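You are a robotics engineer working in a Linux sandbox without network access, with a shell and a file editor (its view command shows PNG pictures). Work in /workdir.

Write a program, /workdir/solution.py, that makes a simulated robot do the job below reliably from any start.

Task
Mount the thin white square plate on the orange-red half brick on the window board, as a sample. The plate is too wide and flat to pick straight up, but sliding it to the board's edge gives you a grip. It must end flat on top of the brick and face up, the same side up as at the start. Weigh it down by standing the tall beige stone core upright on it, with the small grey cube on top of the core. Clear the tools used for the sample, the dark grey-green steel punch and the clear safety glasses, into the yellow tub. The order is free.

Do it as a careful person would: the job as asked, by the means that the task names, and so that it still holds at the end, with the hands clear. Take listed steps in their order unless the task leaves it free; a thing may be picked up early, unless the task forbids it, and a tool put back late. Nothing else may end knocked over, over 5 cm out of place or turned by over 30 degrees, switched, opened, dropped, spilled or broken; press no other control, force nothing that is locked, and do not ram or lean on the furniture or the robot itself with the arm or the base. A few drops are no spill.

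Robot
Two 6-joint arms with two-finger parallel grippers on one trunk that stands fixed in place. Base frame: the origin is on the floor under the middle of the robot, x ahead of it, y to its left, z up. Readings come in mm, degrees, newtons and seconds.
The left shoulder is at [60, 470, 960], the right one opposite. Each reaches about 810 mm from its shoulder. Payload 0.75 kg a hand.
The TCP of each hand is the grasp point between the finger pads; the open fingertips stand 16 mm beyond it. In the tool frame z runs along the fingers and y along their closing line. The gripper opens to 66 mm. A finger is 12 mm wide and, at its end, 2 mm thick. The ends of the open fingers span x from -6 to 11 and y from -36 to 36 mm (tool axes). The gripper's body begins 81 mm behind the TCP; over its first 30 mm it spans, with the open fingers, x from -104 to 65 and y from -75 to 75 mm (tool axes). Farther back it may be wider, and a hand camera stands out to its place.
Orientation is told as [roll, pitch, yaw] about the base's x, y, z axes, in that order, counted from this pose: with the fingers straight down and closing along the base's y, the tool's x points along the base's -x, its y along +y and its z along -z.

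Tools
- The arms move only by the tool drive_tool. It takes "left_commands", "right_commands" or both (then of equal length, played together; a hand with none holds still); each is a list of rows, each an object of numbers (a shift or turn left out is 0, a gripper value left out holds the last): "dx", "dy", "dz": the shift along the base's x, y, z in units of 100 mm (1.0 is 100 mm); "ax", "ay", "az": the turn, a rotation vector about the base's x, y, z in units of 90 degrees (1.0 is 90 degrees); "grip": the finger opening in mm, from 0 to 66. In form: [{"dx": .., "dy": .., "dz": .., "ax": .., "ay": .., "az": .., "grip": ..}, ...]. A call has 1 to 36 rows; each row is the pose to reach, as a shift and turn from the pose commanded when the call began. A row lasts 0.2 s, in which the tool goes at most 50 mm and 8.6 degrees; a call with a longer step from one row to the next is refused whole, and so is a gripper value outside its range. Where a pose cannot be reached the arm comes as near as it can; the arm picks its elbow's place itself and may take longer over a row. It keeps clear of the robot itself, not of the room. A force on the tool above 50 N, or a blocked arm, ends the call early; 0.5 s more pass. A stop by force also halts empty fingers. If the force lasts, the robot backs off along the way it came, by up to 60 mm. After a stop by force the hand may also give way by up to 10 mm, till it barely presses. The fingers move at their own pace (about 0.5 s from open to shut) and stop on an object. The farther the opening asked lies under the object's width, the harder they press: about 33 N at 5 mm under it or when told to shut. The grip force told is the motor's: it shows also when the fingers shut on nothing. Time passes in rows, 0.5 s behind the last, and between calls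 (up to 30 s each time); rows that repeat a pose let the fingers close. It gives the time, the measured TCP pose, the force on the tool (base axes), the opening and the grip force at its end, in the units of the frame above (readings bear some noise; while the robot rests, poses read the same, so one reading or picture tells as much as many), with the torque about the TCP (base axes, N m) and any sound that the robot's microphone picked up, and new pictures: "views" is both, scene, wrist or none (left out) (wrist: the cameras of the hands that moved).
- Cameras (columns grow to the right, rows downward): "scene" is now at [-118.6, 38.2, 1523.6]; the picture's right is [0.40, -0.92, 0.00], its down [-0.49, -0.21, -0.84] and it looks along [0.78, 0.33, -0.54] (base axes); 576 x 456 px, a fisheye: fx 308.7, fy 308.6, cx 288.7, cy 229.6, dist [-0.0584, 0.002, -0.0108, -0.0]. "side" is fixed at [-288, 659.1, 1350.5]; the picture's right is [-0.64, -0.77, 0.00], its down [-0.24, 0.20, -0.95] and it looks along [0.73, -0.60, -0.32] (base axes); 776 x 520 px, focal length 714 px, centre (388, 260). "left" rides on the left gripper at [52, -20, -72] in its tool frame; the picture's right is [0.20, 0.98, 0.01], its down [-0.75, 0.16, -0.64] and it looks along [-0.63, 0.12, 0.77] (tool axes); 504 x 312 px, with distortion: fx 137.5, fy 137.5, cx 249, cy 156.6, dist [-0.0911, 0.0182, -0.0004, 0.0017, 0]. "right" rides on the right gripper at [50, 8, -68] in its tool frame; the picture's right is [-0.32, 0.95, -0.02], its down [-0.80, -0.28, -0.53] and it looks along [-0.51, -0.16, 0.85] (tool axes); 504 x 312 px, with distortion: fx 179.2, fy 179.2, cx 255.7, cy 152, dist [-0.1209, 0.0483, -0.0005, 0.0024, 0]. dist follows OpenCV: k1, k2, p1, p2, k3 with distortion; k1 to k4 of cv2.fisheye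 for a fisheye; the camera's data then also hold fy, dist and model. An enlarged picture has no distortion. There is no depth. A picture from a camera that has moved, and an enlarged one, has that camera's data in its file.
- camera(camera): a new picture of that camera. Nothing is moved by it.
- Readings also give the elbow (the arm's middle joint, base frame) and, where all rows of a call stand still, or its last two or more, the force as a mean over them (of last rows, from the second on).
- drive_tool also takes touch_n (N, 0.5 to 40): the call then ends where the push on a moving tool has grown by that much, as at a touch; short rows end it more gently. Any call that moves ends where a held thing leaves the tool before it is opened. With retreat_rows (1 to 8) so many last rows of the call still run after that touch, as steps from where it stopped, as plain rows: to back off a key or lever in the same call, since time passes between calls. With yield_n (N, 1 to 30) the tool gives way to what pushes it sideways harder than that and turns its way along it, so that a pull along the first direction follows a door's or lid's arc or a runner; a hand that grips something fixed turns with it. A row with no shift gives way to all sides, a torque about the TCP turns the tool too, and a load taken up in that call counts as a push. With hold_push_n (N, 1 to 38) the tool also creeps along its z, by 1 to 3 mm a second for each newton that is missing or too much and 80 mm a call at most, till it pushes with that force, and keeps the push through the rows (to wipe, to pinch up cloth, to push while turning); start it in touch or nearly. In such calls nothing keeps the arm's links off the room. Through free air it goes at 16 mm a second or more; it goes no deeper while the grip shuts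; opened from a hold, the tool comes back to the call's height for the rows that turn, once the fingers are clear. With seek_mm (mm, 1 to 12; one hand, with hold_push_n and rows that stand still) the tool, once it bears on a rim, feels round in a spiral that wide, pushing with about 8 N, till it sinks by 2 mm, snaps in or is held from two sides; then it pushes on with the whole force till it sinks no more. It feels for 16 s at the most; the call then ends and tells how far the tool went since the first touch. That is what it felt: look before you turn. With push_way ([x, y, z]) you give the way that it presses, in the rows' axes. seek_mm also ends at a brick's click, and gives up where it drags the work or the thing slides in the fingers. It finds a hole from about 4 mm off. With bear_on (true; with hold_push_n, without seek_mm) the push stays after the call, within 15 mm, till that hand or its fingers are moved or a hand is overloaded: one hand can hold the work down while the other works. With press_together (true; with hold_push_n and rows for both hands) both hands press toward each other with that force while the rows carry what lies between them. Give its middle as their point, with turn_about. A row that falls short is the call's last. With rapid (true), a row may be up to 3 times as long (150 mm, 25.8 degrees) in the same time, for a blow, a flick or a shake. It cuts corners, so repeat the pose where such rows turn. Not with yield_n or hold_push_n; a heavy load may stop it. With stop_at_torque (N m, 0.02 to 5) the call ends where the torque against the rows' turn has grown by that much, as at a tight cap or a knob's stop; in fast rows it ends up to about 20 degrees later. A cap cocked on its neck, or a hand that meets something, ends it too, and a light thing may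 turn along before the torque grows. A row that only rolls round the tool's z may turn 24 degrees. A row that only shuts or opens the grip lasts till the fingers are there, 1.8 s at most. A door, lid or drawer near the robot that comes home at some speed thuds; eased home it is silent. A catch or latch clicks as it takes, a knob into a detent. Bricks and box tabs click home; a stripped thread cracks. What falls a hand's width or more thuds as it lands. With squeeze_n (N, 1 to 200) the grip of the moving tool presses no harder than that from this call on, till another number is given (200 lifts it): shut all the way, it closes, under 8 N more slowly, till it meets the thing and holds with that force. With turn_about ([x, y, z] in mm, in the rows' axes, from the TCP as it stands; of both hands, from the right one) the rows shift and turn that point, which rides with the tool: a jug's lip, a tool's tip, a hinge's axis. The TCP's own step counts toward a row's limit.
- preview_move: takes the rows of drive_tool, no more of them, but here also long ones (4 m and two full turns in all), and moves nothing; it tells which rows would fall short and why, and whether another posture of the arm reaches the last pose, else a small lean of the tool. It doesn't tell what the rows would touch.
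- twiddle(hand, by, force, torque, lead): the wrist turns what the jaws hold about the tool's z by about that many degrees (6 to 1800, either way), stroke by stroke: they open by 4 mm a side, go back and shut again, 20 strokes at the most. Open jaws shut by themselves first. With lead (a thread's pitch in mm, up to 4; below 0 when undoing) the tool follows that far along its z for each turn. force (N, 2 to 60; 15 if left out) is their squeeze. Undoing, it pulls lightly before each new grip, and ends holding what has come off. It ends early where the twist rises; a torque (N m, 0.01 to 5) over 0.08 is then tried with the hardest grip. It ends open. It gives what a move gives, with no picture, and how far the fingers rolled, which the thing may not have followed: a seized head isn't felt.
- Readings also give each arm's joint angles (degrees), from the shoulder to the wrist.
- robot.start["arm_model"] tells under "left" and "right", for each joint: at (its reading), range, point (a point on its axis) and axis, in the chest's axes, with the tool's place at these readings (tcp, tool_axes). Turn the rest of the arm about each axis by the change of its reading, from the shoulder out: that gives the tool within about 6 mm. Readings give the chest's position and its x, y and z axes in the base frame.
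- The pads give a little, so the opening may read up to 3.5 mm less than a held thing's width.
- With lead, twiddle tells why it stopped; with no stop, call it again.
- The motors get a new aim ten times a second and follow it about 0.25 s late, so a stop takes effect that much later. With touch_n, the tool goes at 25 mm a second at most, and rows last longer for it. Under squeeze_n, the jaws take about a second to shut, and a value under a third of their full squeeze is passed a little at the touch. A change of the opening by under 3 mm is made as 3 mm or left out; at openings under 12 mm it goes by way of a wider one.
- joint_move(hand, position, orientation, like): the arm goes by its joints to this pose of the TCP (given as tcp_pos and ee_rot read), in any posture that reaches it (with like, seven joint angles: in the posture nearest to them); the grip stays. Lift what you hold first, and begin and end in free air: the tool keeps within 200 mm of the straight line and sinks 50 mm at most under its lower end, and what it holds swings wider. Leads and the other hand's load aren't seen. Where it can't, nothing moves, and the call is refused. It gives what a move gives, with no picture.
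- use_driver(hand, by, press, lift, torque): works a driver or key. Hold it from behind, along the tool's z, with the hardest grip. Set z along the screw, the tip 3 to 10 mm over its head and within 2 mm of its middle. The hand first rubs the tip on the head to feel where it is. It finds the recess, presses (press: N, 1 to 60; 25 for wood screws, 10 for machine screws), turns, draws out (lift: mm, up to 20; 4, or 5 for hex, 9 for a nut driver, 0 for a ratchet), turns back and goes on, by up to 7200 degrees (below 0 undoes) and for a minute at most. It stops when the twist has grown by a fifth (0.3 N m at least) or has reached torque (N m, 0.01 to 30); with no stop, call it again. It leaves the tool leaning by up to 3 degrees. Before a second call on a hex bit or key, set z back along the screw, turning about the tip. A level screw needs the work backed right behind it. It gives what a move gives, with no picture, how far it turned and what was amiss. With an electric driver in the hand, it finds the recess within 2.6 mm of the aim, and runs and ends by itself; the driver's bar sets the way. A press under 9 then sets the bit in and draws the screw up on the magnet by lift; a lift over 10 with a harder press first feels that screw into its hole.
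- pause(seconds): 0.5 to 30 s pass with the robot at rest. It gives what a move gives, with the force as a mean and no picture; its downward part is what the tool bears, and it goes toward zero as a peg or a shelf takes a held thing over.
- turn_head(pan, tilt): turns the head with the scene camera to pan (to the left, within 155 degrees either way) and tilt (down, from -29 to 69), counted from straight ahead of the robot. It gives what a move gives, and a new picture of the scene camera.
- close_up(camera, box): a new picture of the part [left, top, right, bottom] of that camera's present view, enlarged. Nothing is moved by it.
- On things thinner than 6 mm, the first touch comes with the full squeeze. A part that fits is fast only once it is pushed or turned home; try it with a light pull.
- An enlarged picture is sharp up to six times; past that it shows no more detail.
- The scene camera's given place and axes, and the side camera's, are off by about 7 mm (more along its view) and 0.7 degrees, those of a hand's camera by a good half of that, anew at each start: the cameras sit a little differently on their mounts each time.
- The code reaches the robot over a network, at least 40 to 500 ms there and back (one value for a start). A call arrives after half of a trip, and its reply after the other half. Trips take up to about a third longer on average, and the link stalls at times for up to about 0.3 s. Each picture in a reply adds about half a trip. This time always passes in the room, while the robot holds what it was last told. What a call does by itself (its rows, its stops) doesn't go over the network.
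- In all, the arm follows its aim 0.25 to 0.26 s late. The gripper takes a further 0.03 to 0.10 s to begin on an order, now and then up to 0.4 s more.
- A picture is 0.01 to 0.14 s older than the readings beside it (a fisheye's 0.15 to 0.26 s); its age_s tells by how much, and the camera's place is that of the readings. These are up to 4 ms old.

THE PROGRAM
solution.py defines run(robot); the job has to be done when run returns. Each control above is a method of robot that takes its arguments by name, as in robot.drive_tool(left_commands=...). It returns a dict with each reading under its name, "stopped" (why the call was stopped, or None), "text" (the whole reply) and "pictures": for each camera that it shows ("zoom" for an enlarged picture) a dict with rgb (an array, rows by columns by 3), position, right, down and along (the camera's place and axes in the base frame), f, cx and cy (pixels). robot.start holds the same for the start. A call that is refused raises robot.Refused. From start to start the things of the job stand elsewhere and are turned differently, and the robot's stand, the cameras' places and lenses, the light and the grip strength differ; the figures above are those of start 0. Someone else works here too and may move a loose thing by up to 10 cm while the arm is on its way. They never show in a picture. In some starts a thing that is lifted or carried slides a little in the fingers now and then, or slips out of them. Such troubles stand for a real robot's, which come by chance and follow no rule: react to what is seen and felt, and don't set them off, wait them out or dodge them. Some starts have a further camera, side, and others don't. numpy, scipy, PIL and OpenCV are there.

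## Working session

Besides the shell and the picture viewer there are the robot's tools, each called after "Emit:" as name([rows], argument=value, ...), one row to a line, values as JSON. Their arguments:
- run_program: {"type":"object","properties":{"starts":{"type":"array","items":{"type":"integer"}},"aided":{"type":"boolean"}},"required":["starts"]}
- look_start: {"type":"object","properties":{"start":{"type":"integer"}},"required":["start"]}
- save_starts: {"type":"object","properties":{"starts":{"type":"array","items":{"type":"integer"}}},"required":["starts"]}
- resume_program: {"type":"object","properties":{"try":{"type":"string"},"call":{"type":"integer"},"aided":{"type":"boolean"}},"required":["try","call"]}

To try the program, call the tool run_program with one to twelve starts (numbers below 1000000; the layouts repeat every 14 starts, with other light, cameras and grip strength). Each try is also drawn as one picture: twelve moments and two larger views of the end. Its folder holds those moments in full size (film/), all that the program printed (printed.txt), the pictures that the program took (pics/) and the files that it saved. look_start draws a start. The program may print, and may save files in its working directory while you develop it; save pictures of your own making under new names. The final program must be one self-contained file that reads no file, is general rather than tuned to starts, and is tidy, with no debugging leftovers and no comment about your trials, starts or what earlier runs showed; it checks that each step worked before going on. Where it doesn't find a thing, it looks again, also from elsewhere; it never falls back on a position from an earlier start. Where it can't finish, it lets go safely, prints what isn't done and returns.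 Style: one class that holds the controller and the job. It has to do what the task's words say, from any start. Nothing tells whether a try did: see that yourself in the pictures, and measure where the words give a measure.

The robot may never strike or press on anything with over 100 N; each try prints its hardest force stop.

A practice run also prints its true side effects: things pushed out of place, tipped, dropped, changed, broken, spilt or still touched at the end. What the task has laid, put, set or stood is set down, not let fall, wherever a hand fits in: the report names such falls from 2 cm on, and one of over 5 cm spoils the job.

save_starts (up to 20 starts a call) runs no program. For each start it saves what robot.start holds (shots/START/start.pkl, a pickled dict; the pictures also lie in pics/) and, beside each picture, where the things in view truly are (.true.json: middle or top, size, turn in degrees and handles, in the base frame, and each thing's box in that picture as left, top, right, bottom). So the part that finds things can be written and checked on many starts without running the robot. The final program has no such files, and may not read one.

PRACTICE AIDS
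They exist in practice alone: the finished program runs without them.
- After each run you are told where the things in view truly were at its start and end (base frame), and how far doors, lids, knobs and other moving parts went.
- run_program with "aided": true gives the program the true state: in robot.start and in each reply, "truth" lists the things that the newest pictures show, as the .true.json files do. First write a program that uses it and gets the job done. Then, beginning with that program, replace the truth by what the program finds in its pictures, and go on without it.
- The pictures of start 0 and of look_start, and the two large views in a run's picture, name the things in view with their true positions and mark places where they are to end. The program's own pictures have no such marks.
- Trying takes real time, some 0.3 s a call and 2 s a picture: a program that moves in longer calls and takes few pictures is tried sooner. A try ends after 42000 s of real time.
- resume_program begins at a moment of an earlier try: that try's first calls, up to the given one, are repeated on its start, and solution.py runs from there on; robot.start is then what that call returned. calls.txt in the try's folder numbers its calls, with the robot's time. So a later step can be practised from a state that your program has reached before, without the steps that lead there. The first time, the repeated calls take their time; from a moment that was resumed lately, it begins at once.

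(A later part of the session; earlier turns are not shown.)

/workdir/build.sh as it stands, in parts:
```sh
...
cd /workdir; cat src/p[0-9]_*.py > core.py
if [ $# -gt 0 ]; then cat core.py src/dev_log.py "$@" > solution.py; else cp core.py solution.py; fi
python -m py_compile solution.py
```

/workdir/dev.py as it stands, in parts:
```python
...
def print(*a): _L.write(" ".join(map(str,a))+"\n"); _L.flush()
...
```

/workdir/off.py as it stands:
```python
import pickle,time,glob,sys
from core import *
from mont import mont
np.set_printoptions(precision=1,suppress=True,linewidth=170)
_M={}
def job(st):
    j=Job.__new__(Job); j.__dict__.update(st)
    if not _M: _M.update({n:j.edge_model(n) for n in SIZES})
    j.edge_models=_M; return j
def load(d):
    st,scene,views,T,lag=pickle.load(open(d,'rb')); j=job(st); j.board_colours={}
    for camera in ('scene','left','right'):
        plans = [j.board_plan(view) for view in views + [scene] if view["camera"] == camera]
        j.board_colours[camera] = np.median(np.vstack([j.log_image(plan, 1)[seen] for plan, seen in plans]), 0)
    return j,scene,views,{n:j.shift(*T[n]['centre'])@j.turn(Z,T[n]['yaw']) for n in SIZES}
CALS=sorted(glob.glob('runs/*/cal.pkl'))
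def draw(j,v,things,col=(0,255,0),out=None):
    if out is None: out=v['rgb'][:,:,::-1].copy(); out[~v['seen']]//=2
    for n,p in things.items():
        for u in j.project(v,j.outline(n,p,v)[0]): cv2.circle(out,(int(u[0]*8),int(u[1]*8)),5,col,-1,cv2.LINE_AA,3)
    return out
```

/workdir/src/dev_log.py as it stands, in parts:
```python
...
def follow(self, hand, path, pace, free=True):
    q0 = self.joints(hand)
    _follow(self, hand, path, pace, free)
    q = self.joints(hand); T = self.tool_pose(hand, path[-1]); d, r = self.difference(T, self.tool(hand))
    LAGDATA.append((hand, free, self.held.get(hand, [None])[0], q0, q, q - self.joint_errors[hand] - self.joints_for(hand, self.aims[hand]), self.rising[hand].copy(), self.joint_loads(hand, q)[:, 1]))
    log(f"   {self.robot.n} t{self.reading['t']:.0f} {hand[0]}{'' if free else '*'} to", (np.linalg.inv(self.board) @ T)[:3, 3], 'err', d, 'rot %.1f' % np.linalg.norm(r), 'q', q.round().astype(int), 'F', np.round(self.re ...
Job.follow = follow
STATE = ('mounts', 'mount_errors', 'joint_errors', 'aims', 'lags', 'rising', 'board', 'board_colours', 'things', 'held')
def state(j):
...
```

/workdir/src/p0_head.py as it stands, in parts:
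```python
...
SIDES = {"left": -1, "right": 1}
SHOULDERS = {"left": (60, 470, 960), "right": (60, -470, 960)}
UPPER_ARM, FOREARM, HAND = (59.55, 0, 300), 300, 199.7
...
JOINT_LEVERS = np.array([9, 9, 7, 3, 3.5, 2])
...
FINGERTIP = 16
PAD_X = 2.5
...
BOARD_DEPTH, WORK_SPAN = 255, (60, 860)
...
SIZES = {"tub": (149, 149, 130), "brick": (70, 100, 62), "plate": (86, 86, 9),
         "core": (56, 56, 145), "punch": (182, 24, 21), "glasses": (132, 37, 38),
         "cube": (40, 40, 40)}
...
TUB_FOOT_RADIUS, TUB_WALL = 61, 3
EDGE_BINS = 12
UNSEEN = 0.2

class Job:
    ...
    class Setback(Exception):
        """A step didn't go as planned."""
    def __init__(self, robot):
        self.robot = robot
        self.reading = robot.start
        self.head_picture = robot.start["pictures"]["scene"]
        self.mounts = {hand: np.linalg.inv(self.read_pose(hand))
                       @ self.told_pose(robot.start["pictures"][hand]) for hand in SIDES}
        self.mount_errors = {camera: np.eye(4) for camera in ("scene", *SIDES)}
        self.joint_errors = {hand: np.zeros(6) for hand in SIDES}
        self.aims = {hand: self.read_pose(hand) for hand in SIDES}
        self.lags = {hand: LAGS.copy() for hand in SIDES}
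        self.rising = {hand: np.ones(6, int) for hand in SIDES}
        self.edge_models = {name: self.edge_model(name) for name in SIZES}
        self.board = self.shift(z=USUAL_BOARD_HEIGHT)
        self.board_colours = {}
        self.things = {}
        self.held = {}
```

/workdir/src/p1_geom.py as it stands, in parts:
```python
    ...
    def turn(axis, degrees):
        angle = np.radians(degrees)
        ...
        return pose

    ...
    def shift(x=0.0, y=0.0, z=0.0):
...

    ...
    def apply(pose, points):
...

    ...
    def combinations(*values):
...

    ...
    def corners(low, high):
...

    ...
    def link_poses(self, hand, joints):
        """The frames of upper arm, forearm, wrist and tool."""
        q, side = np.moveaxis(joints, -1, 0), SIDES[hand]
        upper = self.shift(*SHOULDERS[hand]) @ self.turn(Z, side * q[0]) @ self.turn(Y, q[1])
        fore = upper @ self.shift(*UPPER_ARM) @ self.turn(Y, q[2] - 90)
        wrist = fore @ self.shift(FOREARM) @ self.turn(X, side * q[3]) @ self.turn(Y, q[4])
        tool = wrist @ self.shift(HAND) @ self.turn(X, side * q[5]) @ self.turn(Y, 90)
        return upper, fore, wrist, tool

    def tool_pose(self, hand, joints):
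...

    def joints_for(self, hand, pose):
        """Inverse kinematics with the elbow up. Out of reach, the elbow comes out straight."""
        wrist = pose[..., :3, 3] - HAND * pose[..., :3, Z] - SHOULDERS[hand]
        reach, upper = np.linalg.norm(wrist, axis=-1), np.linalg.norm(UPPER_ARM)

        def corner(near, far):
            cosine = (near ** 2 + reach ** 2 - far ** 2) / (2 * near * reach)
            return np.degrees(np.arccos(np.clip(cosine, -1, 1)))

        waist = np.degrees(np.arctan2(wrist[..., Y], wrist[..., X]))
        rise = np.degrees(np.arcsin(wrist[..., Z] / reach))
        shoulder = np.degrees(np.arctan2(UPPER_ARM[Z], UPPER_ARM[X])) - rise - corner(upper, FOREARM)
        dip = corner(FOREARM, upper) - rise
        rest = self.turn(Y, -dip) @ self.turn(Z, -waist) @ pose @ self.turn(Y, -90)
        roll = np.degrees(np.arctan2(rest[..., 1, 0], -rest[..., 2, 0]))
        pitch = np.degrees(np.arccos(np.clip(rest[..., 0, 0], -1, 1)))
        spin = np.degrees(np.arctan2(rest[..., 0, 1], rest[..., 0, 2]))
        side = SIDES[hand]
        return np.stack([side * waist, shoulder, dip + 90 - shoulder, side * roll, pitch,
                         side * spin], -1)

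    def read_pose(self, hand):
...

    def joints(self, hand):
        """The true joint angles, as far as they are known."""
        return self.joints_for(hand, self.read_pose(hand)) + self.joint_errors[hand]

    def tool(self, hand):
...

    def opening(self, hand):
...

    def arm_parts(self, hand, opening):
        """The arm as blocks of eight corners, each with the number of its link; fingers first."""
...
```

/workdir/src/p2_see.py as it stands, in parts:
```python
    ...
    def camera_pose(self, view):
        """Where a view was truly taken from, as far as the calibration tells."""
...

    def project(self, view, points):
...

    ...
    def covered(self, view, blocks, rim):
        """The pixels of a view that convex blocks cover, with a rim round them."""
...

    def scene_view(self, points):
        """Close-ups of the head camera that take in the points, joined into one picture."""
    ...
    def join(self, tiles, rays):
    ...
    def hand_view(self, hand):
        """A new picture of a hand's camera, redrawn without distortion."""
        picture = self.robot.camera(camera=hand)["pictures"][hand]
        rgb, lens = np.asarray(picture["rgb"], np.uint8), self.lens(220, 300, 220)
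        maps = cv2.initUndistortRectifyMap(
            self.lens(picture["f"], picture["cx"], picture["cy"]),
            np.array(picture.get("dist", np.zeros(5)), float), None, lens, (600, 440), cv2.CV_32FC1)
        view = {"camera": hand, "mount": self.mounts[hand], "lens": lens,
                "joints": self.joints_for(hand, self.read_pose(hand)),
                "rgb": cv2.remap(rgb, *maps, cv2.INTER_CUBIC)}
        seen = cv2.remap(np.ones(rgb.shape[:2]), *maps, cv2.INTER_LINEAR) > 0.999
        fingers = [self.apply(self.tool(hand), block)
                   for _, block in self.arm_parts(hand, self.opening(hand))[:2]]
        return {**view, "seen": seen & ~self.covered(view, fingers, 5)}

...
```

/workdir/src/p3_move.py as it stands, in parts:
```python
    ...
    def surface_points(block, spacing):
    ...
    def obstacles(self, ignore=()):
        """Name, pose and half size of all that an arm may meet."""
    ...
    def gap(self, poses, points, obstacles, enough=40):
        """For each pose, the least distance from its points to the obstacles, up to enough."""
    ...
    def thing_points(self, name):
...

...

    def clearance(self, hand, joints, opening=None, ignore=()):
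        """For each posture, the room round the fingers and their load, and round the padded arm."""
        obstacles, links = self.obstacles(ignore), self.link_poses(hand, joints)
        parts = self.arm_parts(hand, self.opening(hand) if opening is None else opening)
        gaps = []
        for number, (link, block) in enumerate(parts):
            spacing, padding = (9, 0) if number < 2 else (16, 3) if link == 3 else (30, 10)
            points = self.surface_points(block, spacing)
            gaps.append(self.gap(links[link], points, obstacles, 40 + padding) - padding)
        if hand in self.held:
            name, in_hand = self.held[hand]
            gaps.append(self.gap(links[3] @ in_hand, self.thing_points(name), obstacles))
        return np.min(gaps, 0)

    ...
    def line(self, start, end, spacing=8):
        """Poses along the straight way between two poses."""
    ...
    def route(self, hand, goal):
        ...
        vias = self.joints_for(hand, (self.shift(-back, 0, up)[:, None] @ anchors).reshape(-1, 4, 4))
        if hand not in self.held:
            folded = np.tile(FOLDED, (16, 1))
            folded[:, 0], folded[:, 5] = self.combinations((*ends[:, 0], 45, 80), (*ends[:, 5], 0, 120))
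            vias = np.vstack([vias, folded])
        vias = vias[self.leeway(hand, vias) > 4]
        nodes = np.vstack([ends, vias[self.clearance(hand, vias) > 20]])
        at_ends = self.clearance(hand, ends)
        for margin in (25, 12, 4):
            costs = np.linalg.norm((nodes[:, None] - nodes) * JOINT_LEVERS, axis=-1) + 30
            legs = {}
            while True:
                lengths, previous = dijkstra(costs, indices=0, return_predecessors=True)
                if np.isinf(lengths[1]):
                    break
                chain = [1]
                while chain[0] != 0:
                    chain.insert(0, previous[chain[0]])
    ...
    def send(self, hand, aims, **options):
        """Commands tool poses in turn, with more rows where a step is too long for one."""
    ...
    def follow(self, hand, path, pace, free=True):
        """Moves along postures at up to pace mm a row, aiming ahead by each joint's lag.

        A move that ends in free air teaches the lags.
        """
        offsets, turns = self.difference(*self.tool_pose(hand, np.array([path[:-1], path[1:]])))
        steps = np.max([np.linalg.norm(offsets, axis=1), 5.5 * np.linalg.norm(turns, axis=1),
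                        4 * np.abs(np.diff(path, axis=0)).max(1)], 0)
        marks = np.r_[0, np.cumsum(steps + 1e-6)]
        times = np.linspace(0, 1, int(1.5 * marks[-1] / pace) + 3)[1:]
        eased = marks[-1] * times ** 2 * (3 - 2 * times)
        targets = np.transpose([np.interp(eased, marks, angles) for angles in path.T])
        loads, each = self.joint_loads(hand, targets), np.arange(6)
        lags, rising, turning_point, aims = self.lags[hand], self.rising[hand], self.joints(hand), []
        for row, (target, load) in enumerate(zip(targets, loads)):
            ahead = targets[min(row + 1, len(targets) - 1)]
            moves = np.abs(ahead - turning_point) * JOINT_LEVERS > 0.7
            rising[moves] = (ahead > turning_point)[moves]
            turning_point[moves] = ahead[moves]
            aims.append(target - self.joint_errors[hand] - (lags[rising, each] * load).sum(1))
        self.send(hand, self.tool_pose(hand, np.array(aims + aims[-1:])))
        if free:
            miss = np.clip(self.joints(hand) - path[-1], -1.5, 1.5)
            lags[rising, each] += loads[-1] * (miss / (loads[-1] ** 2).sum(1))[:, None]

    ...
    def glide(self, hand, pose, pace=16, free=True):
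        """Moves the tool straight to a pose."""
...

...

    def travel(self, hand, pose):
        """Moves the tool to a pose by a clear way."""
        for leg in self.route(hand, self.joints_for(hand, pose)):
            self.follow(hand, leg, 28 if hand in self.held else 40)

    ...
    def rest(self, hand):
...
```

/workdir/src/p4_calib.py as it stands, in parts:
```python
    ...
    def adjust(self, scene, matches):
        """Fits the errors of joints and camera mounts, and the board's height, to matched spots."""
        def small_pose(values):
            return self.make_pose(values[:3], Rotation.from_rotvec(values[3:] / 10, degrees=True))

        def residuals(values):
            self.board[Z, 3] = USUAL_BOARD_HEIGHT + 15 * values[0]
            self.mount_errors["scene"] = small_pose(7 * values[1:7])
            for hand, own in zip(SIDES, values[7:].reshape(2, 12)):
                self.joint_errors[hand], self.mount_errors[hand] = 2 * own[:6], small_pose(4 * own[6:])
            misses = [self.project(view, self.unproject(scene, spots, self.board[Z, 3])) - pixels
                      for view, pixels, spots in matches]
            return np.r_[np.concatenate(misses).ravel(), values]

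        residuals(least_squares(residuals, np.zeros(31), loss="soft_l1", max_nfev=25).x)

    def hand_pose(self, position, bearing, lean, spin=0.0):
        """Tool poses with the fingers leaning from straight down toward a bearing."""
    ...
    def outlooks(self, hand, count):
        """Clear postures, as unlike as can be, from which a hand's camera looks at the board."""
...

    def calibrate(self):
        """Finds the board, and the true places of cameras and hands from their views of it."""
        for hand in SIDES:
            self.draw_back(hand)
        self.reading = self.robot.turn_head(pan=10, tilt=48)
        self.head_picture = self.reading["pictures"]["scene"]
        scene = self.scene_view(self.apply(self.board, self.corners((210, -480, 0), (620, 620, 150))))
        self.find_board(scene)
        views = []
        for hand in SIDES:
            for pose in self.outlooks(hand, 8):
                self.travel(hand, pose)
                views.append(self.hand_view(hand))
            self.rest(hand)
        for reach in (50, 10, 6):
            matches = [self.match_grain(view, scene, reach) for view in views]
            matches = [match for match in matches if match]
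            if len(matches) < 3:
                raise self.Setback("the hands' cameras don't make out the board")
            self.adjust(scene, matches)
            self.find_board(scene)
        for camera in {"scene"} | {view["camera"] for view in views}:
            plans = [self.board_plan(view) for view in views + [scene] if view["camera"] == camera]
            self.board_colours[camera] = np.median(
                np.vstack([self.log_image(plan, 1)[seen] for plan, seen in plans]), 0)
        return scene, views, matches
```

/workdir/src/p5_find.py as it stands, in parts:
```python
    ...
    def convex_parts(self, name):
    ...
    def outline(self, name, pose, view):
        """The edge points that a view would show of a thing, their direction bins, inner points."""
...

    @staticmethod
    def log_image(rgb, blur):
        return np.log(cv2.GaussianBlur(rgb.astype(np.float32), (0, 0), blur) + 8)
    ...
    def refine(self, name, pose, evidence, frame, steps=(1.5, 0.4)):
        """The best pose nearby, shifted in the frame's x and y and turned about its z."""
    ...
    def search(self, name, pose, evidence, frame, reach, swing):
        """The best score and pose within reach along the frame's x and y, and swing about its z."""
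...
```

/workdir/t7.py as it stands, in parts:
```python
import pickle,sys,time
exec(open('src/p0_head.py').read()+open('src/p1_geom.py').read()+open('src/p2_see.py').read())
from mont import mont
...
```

```bash
cd /workdir
python - <<'EOF'
s=open('src/p1_geom.py').read()
s=s.replace("upper = self.shift(*SHOULDERS[hand]) @ self.turn(Z, side * q[0]) @ self.turn(Y, q[1])","""base = self.base_errors[hand] @ self.shift(*SHOULDERS[hand])
        upper = base @ self.turn(Z, side * q[0]) @ self.turn(Y, q[1])""")
s=s.replace("""        wrist = pose[..., :3, 3] - HAND""","""        pose = np.linalg.inv(self.base_errors[hand]) @ pose
        wrist = pose[..., :3, 3] - HAND""")
s=s.replace('''    def joints(self, hand):
        """The true joint angles, as far as they are known."""
        return self.joints_for(hand, self.read_pose(hand)) + self.joint_errors[hand]
''','''    def read_joints(self, hand):
        return self.joints_for(hand, self.base_errors[hand] @ self.read_pose(hand))

    def joints(self, hand):
        """The true joint angles, as far as they are known."""
        return self.read_joints(hand) + self.joint_errors[hand]
''')
open('src/p1_geom.py','w').write(s)
s=open('src/p2_see.py').read()
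s=s.replace('"joints": self.joints_for(hand, self.read_pose(hand))','"joints": self.read_joints(hand)')
open('src/p2_see.py','w').write(s)
s=open('src/p0_head.py').read()
s=s.replace("        self.aims =","        self.base_errors = {hand: np.eye(4) for hand in SIDES}\n        self.aims =")
s=s.replace("        self.held = {}\n","        self.held = {}\n        self.hands = list(SIDES)\n        self.cleared = set()\n")
s=s.replace("EDGE_BINS = 12\n",'''# Half of the least turn that leaves a thing looking the same, and the rolls at which it can rest.
SWINGS = {"tub": 0, "brick": 90, "plate": 45, "core": 90, "punch": 180, "glasses": 180, "cube": 45}
ROLLS = {"core": (0, 90), "glasses": (0, 90, 180, 270)}
TOOLS = "punch", "glasses"
SUPPORTS = {"plate": "brick", "core": "plate", "cube": "core"}
# The opening before a grip, the least width of a good grip, and its force in N.
GRIPS = {"plate": (40, 4, 30), "core": (66, 48, 200), "punch": (42, 15, 200),
         "glasses": (54, 14, 15), "cube": (64, 33, 25)}

# The finder.
LEAST_SCORE = 0.33
EDGE_BINS = 12
''')
open('src/p0_head.py','w').write(s)
s=open('src/p3_move.py').read()
s=s.replace("self.send(hand, self.tool_pose(hand, np.array(aims + aims[-1:])))","self.send(hand, np.linalg.inv(self.base_errors[hand]) @ self.tool_pose(hand, np.array(aims)))")
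s=s.replace("* JOINT_LEVERS > 0.7","* JOINT_LEVERS > 0.9")
a=s.index("    def clearance("); b=s.index("    @staticmethod\n    def difference")
s=s[:a]+'''    def clearance(self, hand, joints, opening=None, touching=()):
        """The room round the arm in each posture. Fingers and load may be touching some obstacles."""
        links, everything, others = self.link_poses(hand, joints), self.obstacles(), self.obstacles(touching)
        parts = self.arm_parts(hand, self.opening(hand) if opening is None else opening)
        gaps = [self.gap(links[3], self.surface_points(block, 9), others) for _, block in parts[:2]]
        for link, block in parts[2:]:
            spacing, padding = (16, 2) if link == 3 else (30, 10)
            points = self.surface_points(block, spacing)
            gaps.append(self.gap(links[link], points, everything, 40 + padding) - padding)
        if hand in self.held:
            name, in_hand = self.held[hand]
            gaps.append(self.gap(links[3] @ in_hand, self.thing_points(name), others))
        return np.min(gaps, 0)

'''+s[b:]
s=s.replace("        for margin in (25, 12, 4):\n","        for margin in (25, 12, 4) if at_ends[1] > 0 else ():\n")
s=s.replace('''    def travel(self''','''    def feel(self, hand, pose, above, below):
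        """Lowers the tool in small steps from above a pose till it bears on something."""
        aim = self.shift(z=above) @ pose
        self.glide(hand, aim, 10, free=False)
        for _ in range(int((above + below) / 2.5)):
            if self.tool(hand)[Z, 3] - aim[Z, 3] > 3:
                return aim
            aim, previous = self.shift(z=-2.5) @ aim, aim
            self.follow(hand, self.joints_for(hand, self.line(previous, aim)), 10, free=False)
        return None

    def travel(self''')
open('src/p3_move.py','w').write(s)
s=open('src/p4_calib.py').read()
s=s.replace('''reshape(2, 12)):
                self.joint_errors[hand], self.mount_errors[hand] = 2 * own[:6], small_pose(4 * own[6:])
''','''reshape(2, 3, 6)):
                shoulder = self.shift(*SHOULDERS[hand])
                self.joint_errors[hand], self.mount_errors[hand] = 2 * own[0], small_pose(4 * own[1])
                self.base_errors[hand] = shoulder @ small_pose(4 * own[2]) @ np.linalg.inv(shoulder)
''')
s=s.replace("np.r_[np.concatenate(misses).ravel(), values]","np.r_[1.5 * np.concatenate(misses).ravel(), values]").replace('np.zeros(31), loss="soft_l1", max_nfev=25','np.zeros(43), loss="soft_l1", max_nfev=15')
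s=s.replace("errors of joints and camera mounts, and","errors of the arms and the cameras' mounts, and")
s=s.replace("        return scene, views, matches\n","""        self.hands = [hand for hand in SIDES if sum(view["camera"] == hand for view, _, _ in matches) > 2]
""")
open('src/p4_calib.py','w').write(s)
s=open('src/p5_find.py').read().rstrip('\n')+'''

    def height_of(self, name, pose):
        """How far a thing's middle is above its lowest point."""
        return -(np.vstack(self.convex_parts(name)) @ pose[..., Z, :3, None]).min((-2, -1))

    def top_of(self, name):
        """A level frame in the middle of a thing's top."""
        pose = self.things[name]
        return self.shift(*pose[:3, 3]) @ self.shift(z=self.height_of(name, pose))

    def on_board(self, pose):
        return (np.linalg.inv(self.board) @ pose)[..., :3, 3]

    def hidden_by(self, view, things):
        blocks = [self.apply(pose, np.vstack(self.convex_parts(name))) for name, pose in things.items()]
        return self.covered(view, blocks, 1)

    def find(self, name, views, found):
        """The best score and pose of a thing anywhere on the board or on its support."""
        evidence = [self.evidence(name, view, self.hidden_by(view, found)) for view in views]
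        middle = self.board @ self.shift(BOARD_DEPTH / 2, np.mean(WORK_SPAN))
        reach, results = (BOARD_DEPTH / 2, np.ptp(WORK_SPAN) / 2 - 30), []
        support = found.get(SUPPORTS.get(name))
        if support is not None:
            rise = self.height_of(SUPPORTS[name], support) + SIZES[name][Z] / 2
            bare = [self.evidence(name, view, np.zeros_like(view["seen"])) for view in views]
            score, pose = self.search(name, self.shift(*support[:3, 3]) @ self.shift(z=rise), bare,
                                      self.board, (36, 36), SWINGS[name])
            if name == "plate" or self.on_board(support)[Z] > self.height_of(SUPPORTS[name], support) + 20:
                results.append((0.85 * score, pose))
        for roll in ROLLS.get(name, (0,)):
            attitude = self.turn(X, roll)
            pose = middle @ self.shift(z=self.height_of(name, attitude)) @ attitude
            results.append(self.search(name, pose, evidence, self.board, reach, SWINGS[name]))
            if max(score for score, _ in results) > 1.4 * LEAST_SCORE:
                break
        return max(results, key=lambda result: result[0])

    def survey(self):
        """Finds all things outside the tub, with the arms at rest; if need be, from the hands too."""
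        for hand in SIDES:
            self.rest(hand)
        space = self.corners((-60, WORK_SPAN[0], 0), (BOARD_DEPTH, WORK_SPAN[1], 190))
        views, found = [self.scene_view(self.apply(self.board, space))], {}
        for name in SIZES:
            if name in self.cleared:
                continue
            score, pose = self.find(name, views[:1], found)
            if score < LEAST_SCORE:
                views += [] if views[1:] else self.views_from_hands(2)
                score, pose = self.find(name, views, found)
                score = max(self.scores(name, pose, views, found))
            if score > 0.85 * LEAST_SCORE:
                found[name] = pose
        self.things = found

    def evidence_near(self, name, pose, views, things):
        """Evidence for a thing near a pose, hidden where other things are nearer to the camera."""
        things = {**things, **{held: self.tool(hand) @ at for hand, (held, at) in self.held.items()}}
        evidence = []
        for view in views:
            eye = self.camera_pose(view)
            nearer = {other: at for other, at in things.items() if other != name
                      and np.linalg.norm((at - eye)[:3, 3]) < np.linalg.norm((pose - eye)[:3, 3])}
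            evidence.append(self.evidence(name, view, self.hidden_by(view, nearer)))
        return evidence

    def scores(self, name, pose, views, things):
        return [self.refine(name, pose, [each], self.board)[0]
                for each in self.evidence_near(name, pose, views, things)]

    def share_seen(self, name, pose, evidence):
        view, _, seen = evidence
        pixels = np.clip(self.project(view, self.outline(name, pose, view)[0]), 0,
                         np.array(seen.shape[::-1]) - 1).astype(int)
        return seen[pixels[:, 1], pixels[:, 0]].mean()

    def look_at(self, pose, hand):
        """Views of the space round a pose, from the head and from a hand."""
        return [self.scene_view(self.corners((-110, -170, -70), (110, 170, 90)) + pose[:3, 3]),
                self.hand_view(hand)]

    def relocate(self, name, views):
        """Finds a thing again near its last place, by the last view that shows it well."""
        pose = self.things[name]
        evidence = self.evidence_near(name, pose, views, self.things)
        fits = [self.refine(name, pose, [each], self.board) for each in evidence]
        score, rival = self.search(name, pose, evidence, self.board, (110, 110), SWINGS[name])
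        if np.linalg.norm((rival - pose)[:3, 3]) > 6:
            rivals = [self.refine(name, rival, [each], self.board) for each in evidence]
            if sum(fit[0] for fit in rivals) > 1.2 * sum(fit[0] for fit in fits):
                fits, pose = rivals, rival
        confirmed = False
        for (score, fitted), each in zip(fits, evidence):
            share = self.share_seen(name, fitted, each)
            if share > 0.4 and score > 0.65 * UNSEEN + share * (0.9 * LEAST_SCORE - 0.65 * UNSEEN):
                confirmed, self.things[name] = True, fitted
        if not confirmed:
            raise self.Setback(f"the {name} isn't where it was")

'''
open('src/p5_find.py','w').write(s)
s=open('src/p4_calib.py').read()
s=s.replace('''        views = []
        for hand in SIDES:
            for pose in self.outlooks(hand, 8):
                self.travel(hand, pose)
                views.append(self.hand_view(hand))
            self.rest(hand)
''','''        views = self.views_from_hands(8)
''')
s=s.replace('''    def calibrate(self''','''    def views_from_hands(self, count):
        views = []
        for hand in self.hands:
            for pose in self.outlooks(hand, count):
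                self.travel(hand, pose)
                views.append(self.hand_view(hand))
            self.rest(hand)
        return views

    def calibrate(self''')
open('src/p4_calib.py','w').write(s)
EOF
cat > src/p6_plan.py <<'EOF'
    # ---------------------------------------------------------------- choosing grips and places

    def effort(self, hand, poses, opening, touching, lift=0, back=0):
        """How awkward each tool pose is, with the ways up and back from it; infinite if impossible."""
        stages = [poses] + [self.shift(z=lift * share) @ poses for share in (0.5, 1) if lift]
        stages += [poses @ self.shift(z=-back * share) for share in (0.5, 1) if back]
        joints = self.joints_for(hand, np.array(stages))
        leeway = self.leeway(hand, joints).min(0)
        room = np.where((leeway > 5) & (np.ptp(joints, axis=0).max(-1) < 75), 40.0, 0)
        for stage in joints:
            free = room > 1
            room[free] = np.minimum(room[free], self.clearance(hand, stage[free], opening, touching))
        return np.where(room > 1, 60 / (np.abs(room) + 3) + 30 / np.maximum(leeway, 1), np.inf)

    @staticmethod
    def heading(vector):
        return np.degrees(np.arctan2(vector[..., Y], vector[..., X]))

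    def is_upright(self, name):
        return abs(self.things[name][Z, Z]) > 0.9

    def grips(self, name):
        """Tool poses for gripping a thing as it lies, and how little each is liked."""
        if name == "plate":
            return self.plate_grips(self.things[name])
        pose = self.things[name]
        floor = pose[Z, 3] - self.height_of(name, pose)
        if name == "core" and self.is_upright(name):
            bearings, leans, tip_height = np.arange(0, 360, 10), np.arange(0, 81, 10), 0.68 * SIZES[name][Z]
        elif name == "cube":
            bearings, leans, tip_height = self.heading(pose[:, X]) + np.arange(0, 360, 90), np.arange(-20, 61, 5), 11
        else:
            bearings = self.heading(pose[:, Z if name == "core" else X]) + np.array([0, 180])
            leans, tip_height = np.arange(-40, 41, 5), 2.5 if name == "punch" else 7
        bearing, lean = self.combinations(bearings, leans)
        x, y, _ = self.apply(pose, [(12 if name == "punch" else 0, 0, 0)])[0]
        tips = self.shift(x, y, floor + tip_height + 5 * np.abs(np.sin(np.radians(lean))))
        inside = 0 if name in TOOLS else 14 * np.sin(np.radians(lean))
        tips = tips @ self.turn(Z, bearing) @ self.shift(inside)
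        return self.hand_pose(tips, 0, lean) @ self.shift(-PAD_X, 0, -FINGERTIP), np.abs(lean - 20) / 25

    def plate_grips(self, plate):
        """Grips on the overhang of the plate. Fingers that slope will tilt it on its far rim."""
        slant, pitch, spin = self.combinations(np.arange(-50, 51, 5), np.arange(2, 27, 3), (-90, 90))
        bearing = self.heading(self.board[:, X]) + slant
        corner = np.radians((bearing - self.heading(plate[:, X]) + 45) % 90 - 45)
        half, slope = SIZES["plate"][X] / 2, np.radians(slant)
        rim, far = half / np.cos(corner), half * (np.cos(corner) + np.abs(np.sin(corner)))
        tip = np.maximum((self.on_board(plate)[X] + 6 + 5 * np.abs(np.sin(slope))) / np.cos(slope), rim - 28)
        grips = (self.shift(*plate[:3, 3]) @ self.turn(Z, bearing) @ self.shift(far) @ self.turn(Y, pitch)
                 @ self.shift(-far - tip) @ self.turn(Y, 90) @ self.turn(Z, spin)
                 @ self.shift(-PAD_X, 0, -FINGERTIP))
        rise = (far + tip) * np.sin(np.radians(pitch))
        return grips, np.where((rim - tip > 15) & (rise < 22), pitch / 3 + (28 - rim + tip) / 3, np.inf)

    def in_hand(self, name, grips, pose):
        """The thing's pose in the tool's frame once the fingers have closed on it."""
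        if name == "plate":
            bearing = self.heading(grips[..., :3, Z])
            pitch = -np.degrees(np.arcsin(grips[..., Z, Z]))
            pose = (self.shift(*pose[:3, 3]) @ self.turn(Z, bearing) @ self.shift(50) @ self.turn(Y, pitch)
                    @ self.shift(-50) @ self.turn(Z, self.heading(pose[:, X]) - bearing))
        in_hand = np.linalg.inv(grips) @ pose
        in_hand[..., Y, 3] = 0
        return in_hand

    def places(self, name, in_hand):
        """Tool poses for setting a held thing where it belongs, and how little each is liked."""
        if name in TOOLS:
            things, costs = self.places_in_tub(name)
        elif name == "plate":
            return self.places_on_brick(in_hand)
        else:
            bearing, roll = self.combinations(np.arange(0, 360, 10), (0, 180) if name == "core" else (0,))
            things = (self.top_of(SUPPORTS[name]) @ self.shift(z=SIZES[name][Z] / 2)
                      @ self.turn(Z, bearing) @ self.turn(X, roll))
            costs = np.zeros(len(things))
        return things @ np.linalg.inv(in_hand), costs

    def places_in_tub(self, name):
        """Poses of a tool that stands aslant in the tub, its lower end near the wall."""
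        bearing, slant, aside, way = self.combinations(np.arange(0, 360, 15), (42, 50, 58, 66), (-22, 0, 22), (0, 180))
        attitude = self.turn(Y, -slant) @ self.turn(Z, way)
        points = self.apply(attitude, self.thing_points(name))
        points[..., Z] += (TUB_WALL + self.height_of(name, attitude))[:, None]
        radius = np.interp(points[..., Z], (0, SIZES["tub"][Z]), (TUB_FOOT_RADIUS, SIZES["tub"][X] / 2))
        chord = np.sqrt(np.maximum((radius - TUB_WALL - 9) ** 2 - (points[..., Y] + aside[:, None]) ** 2, 0))
        floor = self.shift(*self.things["tub"][:2, 3], self.board[Z, 3] + TUB_WALL)
        poses = (floor @ self.turn(Z, bearing)
                 @ self.shift((-chord - points[..., X]).max(1), aside, self.height_of(name, attitude)) @ attitude)
        costs = slant / 8
        for other, pose in self.cleared.items():
            gaps = self.gap(poses, self.thing_points(name), [(other, pose, np.array(SIZES[other]) / 2)])
            costs = costs + np.maximum(8 - gaps, 0) / 2
        return poses, costs

    def places_on_brick(self, in_hand):
        """Poses that lay the plate's far rim on the brick while the lower finger stays beside it."""
        brick, top = self.things["brick"], self.top_of("brick")
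        bearing, pitch, short = self.combinations(np.arange(-120, 121, 5), np.arange(0, 22, 3), np.arange(0, 40, 2))
        spin = 90 * np.sign(in_hand[Y, Z])
        poses = self.turn(Z, bearing) @ self.turn(Y, 90 + pitch) @ self.turn(Z, spin)
        middles = (top @ self.turn(Z, bearing) @ self.shift(-short))[:, :3, 3]
        poses[:, :3, 3] = middles - (poses @ in_hand)[:, :3, 3]
        half = np.array(SIZES["brick"])[:2] / 2

        def outside(frames, points):
            return (np.abs(self.apply(np.linalg.inv(brick) @ frames, points))[..., :2] - half).max(-1)

        tips = self.corners((PAD_X - 6, 0, FINGERTIP), (PAD_X + 6, 0, FINGERTIP))
        margin = -outside(poses @ in_hand, [(0, 0, 0)])[:, 0]
        usable = (outside(poses, tips).min(1) > 3.5) & (margin > 10)
        poses, low = poses[usable], -np.array(SIZES["plate"]) / 2
        underside = self.surface_points(self.corners(low, low * (-1, -1, 1)), 6)
        heights = self.apply(poses @ in_hand, underside)[..., Z]
        poses[:, Z, 3] += top[Z, 3] - np.where(outside(poses @ in_hand, underside) < 0, heights, np.inf).min(1)
        return poses, (pitch / 4 + short / 8 + 40 / np.maximum(margin, 1))[usable]

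    def lift_for(self, name):
        """How far above its place a thing is brought before it is lowered."""
        return SIZES["tub"][Z] + 15 if name in TOOLS else 30

    def best_place(self, hand, name, places):
        """The least cost among tool poses for setting a thing down, and that pose."""
        poses, costs = places
        if not len(poses):
            return np.inf, None
        touching = ("board", name, SUPPORTS.get(name), "brick" if name == "core" else None)
        costs = costs + self.effort(hand, poses, GRIPS[name][0], touching, self.lift_for(name), 0 if name in TOOLS else 60)
        return costs.min(), poses[costs.argmin()]

    def best_grip(self, name, grips, pose, places):
        """The cost, hand and tool pose of the grip that best serves to pick and then place a thing."""
        best, everything = (np.inf, None, None), self.things
        for hand in self.hands:
            costs = grips[1] + self.effort(hand, grips[0], GRIPS[name][0], ("board", name), 40, 60)
            self.things = {other: at for other, at in everything.items() if other != name}
            for index in np.argsort(costs)[:150]:
                if costs[index] + 2 < best[0]:
                    in_hand = self.in_hand(name, grips[0][index], pose)
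                    cost = costs[index] + self.best_place(hand, name, places(name, in_hand))[0]
                    best = (cost, hand, grips[0][index]) if cost < best[0] else best
            self.things = everything
        return best

EOF
sed -i 's/self.cleared = set()/self.cleared = {}/' src/p0_head.py
sed -i "s/'joint_errors', 'aims'/'joint_errors', 'base_errors', 'hands', 'cleared', 'aims'/" src/dev_log.py
python - <<'EOF'
s=open('off.py').read()
s=s.replace("j.__dict__.update(st)","j.base_errors={h:np.eye(4) for h in SIDES}; j.hands=list(SIDES); j.cleared={}; j.__dict__.update(st)")
open('off.py','w').write(s)
s=open('src/dev_log.py').read()
s='\n'.join(l for l in s.split('\n') if 'LAGDATA' not in l)
open('src/dev_log.py','w').write(s)
EOF
./build.sh e4.py
cat > t14.py <<'EOF'
from off import *
def desc(j,h,p): return '%s b%4.0f l%3.0f lee%3.0f'%(h[0],j.heading(p[:3,2]),np.degrees(np.arccos(-p[2,2])),j.leeway(h,j.joints_for(h,p)))
for c in CALS[1:7]+CALS[8:]:
    j,v,views,T=load(c); j.things={n:j.shift(0,0,j.board[2,3]+SIZES[n][2]/2-T[n][2,3])@T[n] for n in T}; print(c[9:-8])
    for n in ('punch','glasses','plate','core','cube'):
        t0=time.time()
        if n=='plate':
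            p=j.things[n].copy(); p[:3,3]=(j.board@j.shift(14,400,4.5))[:3,3]; j.things[n]=p
        cost,h,g=j.best_grip(n,j.grips(n),j.things[n],j.places)
        if h is None:
            print('  ',n,'NONE'); j.things.pop(n)
        else:
            c1=j.clearance(h,j.joints_for(h,g[None]),GRIPS[n][0],('board',n))[0]
            ih=j.in_hand(n,g,j.things.pop(n)); c2,r=j.best_place(h,n,j.places(n,ih))
            print('  ',n.ljust(8),'%5.1f'%cost,desc(j,h,g),'cl%3.0f'%c1,'->',desc(j,h,r),'cl%3.0f'%j.clearance(h,j.joints_for(h,r[None]),GRIPS[n][0],('board',SUPPORTS.get(n)))[0],(r@ih-j.things[SUPPORTS.get(n,'tub')])[:3,3].round(),'%.0f'%np.degrees(np.arcsin((r@ih)[2,0])),'%.1fs'%(time.time()-t0))
            if n in TOOLS: j.cleared[n]=r@ih
        if n in SUPPORTS: j.things[n]=j.top_of(SUPPORTS[n])@j.shift(z=SIZES[n][2]/2)
EOF
python t14.py
```

```text
start3
   punch     31.7 l b -93 l 15 lee 43 cl  2 -> l b  45 l 27 lee 48 cl  2 [13. 13.  0.] 42 0.2s
   glasses   25.1 l b -89 l 40 lee 29 cl  8 -> l b  15 l 10 lee 25 cl  8 [3. 1. 1.] 50 1.3s
   plate     16.5 r b  28 l 76 lee 32 cl 16 -> r b  -5 l 90 lee 31 cl 34 [-26.   2.  36.] -0 9.7s
   core       7.2 r b   0 l 40 lee 46 cl 13 -> r b  15 l 40 lee 52 cl 40 [ 0.  0. 77.] -0 0.2s
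   cube       9.1 l b  13 l 50 lee 37 cl 10 -> l b -70 l 50 lee 38 cl 40 [ 0.  0. 93.] 0 0.1s
start14
   punch     18.9 l b  97 l 25 lee 26 cl  5 -> l b  45 l 17 lee 51 cl 11 [13. 13.  0.] 42 0.9s
   glasses   25.4 l b -84 l 40 lee 27 cl  8 -> l b 120 l 10 lee 49 cl  8 [-2.  3.  1.] 50 1.2s
   plate     17.9 r b  32 l 76 lee 27 cl  9 -> r b  10 l 87 lee 38 cl 40 [-14.  -2.  38.] 2 4.7s
   core       7.6 r b  10 l 50 lee 32 cl 14 -> r b   3 l 50 lee 51 cl 40 [ 0.  0. 77.] 0 0.1s
   cube       7.3 l b  73 l 45 lee 33 cl 17 -> l b -60 l 45 lee 43 cl 40 [ 0.  0. 92.] 0 0.1s
start15
   punch     24.4 l b  88 l 20 lee 25 cl  3 -> l b -60 l 22 lee 48 cl  6 [  9. -16.   0.] 42 0.4s
   glasses   28.8 l b  80 l 40 lee 24 cl  8 -> l b  15 l 10 lee 25 cl  8 [3. 1. 1.] -50 1.0s
   plate     13.9 r b  13 l 76 lee 29 cl 30 -> r b   0 l 87 lee 41 cl 40 [-10.   0.  38.] 2 10.5s
   core       7.0 r b  40 l 30 lee 39 cl 13 -> r b  13 l 30 lee 55 cl 40 [ 0.  0. 77.] 0 0.2s
   cube      18.5 l b -24 l 55 lee 12 cl  2 -> l b -60 l 55 lee 27 cl 40 [ 0.  0. 93.] 0 0.2s
start16
   punch     16.5 l b  68 l 30 lee 26 cl 10 -> l b -60 l 20 lee 46 cl 17 [ 5. -8.  9.] 50 0.8s
   glasses   26.8 l b  68 l 40 lee 38 cl  8 -> l b  30 l 10 lee 46 cl  8 [3. 2. 1.] 50 0.7s
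   plate     17.3 l b -45 l 76 lee 17 cl 29 -> l b -30 l 87 lee 27 cl 40 [-10.   6.  38.] -2 5.2s
   core       6.5 r b  20 l 20 lee 46 cl 13 -> r b  46 l 20 lee 57 cl 40 [ 0. -0. 77.] 0 0.2s
   cube       9.5 l b  11 l 50 lee 22 cl 12 -> l b -60 l 50 lee 30 cl 40 [ 0.  0. 92.] 0 0.1s
start18
   punch     22.0 l b 109 l 15 lee 23 cl 19 -> l b -60 l 27 lee 48 cl  2 [  9. -16.   0.] 42 0.5s
   glasses   28.2 l b  96 l 35 lee 28 cl 11 -> l b-120 l  7 lee 43 cl  5 [-4. -7. -4.] -42 0.8s
   plate     15.0 r b  43 l 79 lee 34 cl 18 -> r b  10 l 90 lee 43 cl 40 [-22.  -4.  36.] 0 11.9s
   core       6.9 r b  40 l 30 lee 40 cl 13 -> r b  25 l 30 lee 53 cl 40 [ 0.  0. 77.] 0 0.3s
   cube NONE
start19
   punch     23.0 l b  89 l 20 lee 27 cl  4 -> l b -75 l 22 lee 50 cl  6 [  5. -17.   0.] 42 0.7s
   glasses   27.5 l b  90 l 30 lee 18 cl 14 -> l b -60 l 12 lee 36 cl  3 [ 4. -7. -4.] 42 1.3s
   plate     17.7 l b -28 l 76 lee 41 cl 10 -> l b -15 l 90 lee 16 cl 25 [-14.   4.  36.] -0 5.8s
   core       6.4 r b  10 l 20 lee 53 cl 13 -> r b  48 l 20 lee 58 cl 40 [ 0.  0. 77.] -0 0.3s
   cube       8.9 l b  -5 l 50 lee 37 cl 13 -> l b -70 l 50 lee 29 cl 40 [ 0.  0. 92.] 0 0.3s
start21
   punch     17.0 l b  90 l 30 lee 36 cl  8 -> l b -45 l 20 lee 49 cl 17 [ 7. -7.  9.] 50 0.7s
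   glasses   26.2 l b-106 l 40 lee 49 cl  8 -> l b  45 l 10 lee 47 cl  8 [2. 2. 1.] 50 1.2s
   plate     16.9 r b  39 l 76 lee 25 cl 13 -> r b   5 l 90 lee 33 cl 25 [-10.  -1.  36.] 0 3.3s
   core       7.4 l b -30 l 40 lee 37 cl 13 -> l b -34 l 40 lee 48 cl 40 [ 0.  0. 77.] 0 0.2s
   cube       8.8 l b  -7 l 45 lee 12 cl 15 -> l b -80 l 45 lee 47 cl 40 [ 0.  0. 93.] -0 0.1s
start25
   punch     16.7 l b -96 l 20 lee 37 cl 26 -> l b  30 l 22 lee 48 cl  6 [16.  9.  0.] 42 0.6s
   glasses   26.4 l b  84 l 35 lee 31 cl 11 -> l b  45 l  7 lee 48 cl  5 [ 6.  6. -4.] 42 1.0s
   plate     16.9 l b -30 l 76 lee 35 cl 29 -> l b -30 l 87 lee 32 cl 40 [-23.  13.  39.] 2 9.5s
   core       7.3 r b   0 l 40 lee 38 cl 13 -> r b   7 l 40 lee 53 cl 40 [ 0.  0. 77.] -0 0.2s
   cube       9.1 l b  -8 l 45 lee 30 cl 17 -> l b -60 l 45 lee 25 cl 40 [ 0.  0. 92.] -0 0.1s
start20
   punch     14.2 l b  98 l 25 lee 24 cl 23 -> l b  30 l 17 lee 46 cl 11 [16.  9.  0.] 42 0.9s
   glasses   27.1 l b  93 l 30 lee 18 cl 14 -> l b  45 l 12 lee 52 cl  3 [ 6.  6. -4.] 42 1.4s
   plate     21.5 r b  35 l 76 lee 32 cl  5 -> r b  25 l 90 lee 32 cl 22 [-24. -11.  36.] 0 4.3s
   core       7.5 r b  10 l 50 lee 38 cl 14 -> r b   4 l 50 lee 56 cl 40 [-0.  0. 77.] 0 0.1s
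   cube NONE
start22
   punch     13.7 l b 112 l 25 lee 28 cl 26 -> l b -45 l 17 lee 51 cl 11 [ 13. -13.   0.] 42 1.0s
   glasses   24.9 l b  97 l 40 lee 33 cl  8 -> l b-120 l 10 lee 48 cl  8 [-2. -3.  1.] -50 0.5s
   plate     24.1 l b  12 l 73 lee 35 cl  5 -> l b -10 l 87 lee 35 cl 26 [-18.   3.  38.] 1 0.9s
   core       6.7 l b -50 l 20 lee 37 cl 13 -> l b -56 l 20 lee 52 cl 40 [ 0.  0. 77.] -0 0.3s
   cube       9.9 l b  -2 l 45 lee 21 cl  8 -> l b -20 l 45 lee 58 cl 40 [ 0.  0. 93.] -0 0.1s
start26
   punch     21.3 l b -81 l 30 lee 34 cl  6 -> l b  30 l 12 lee 49 cl  6 [20. 12.  6.] -42 0.9s
   glasses   25.9 l b -84 l 35 lee 26 cl 11 -> l b  45 l  7 lee 47 cl  5 [ 6.  6. -4.] 42 1.2s
   plate     19.0 r b  30 l 76 lee 34 cl  9 -> r b -10 l 87 lee 38 cl 29 [-26.   5.  39.] -2 6.5s
   core       7.4 r b -10 l 50 lee 43 cl 14 -> r b  -9 l 50 lee 58 cl 40 [ 0.  0. 77.] -0 0.1s
   cube NONE
```

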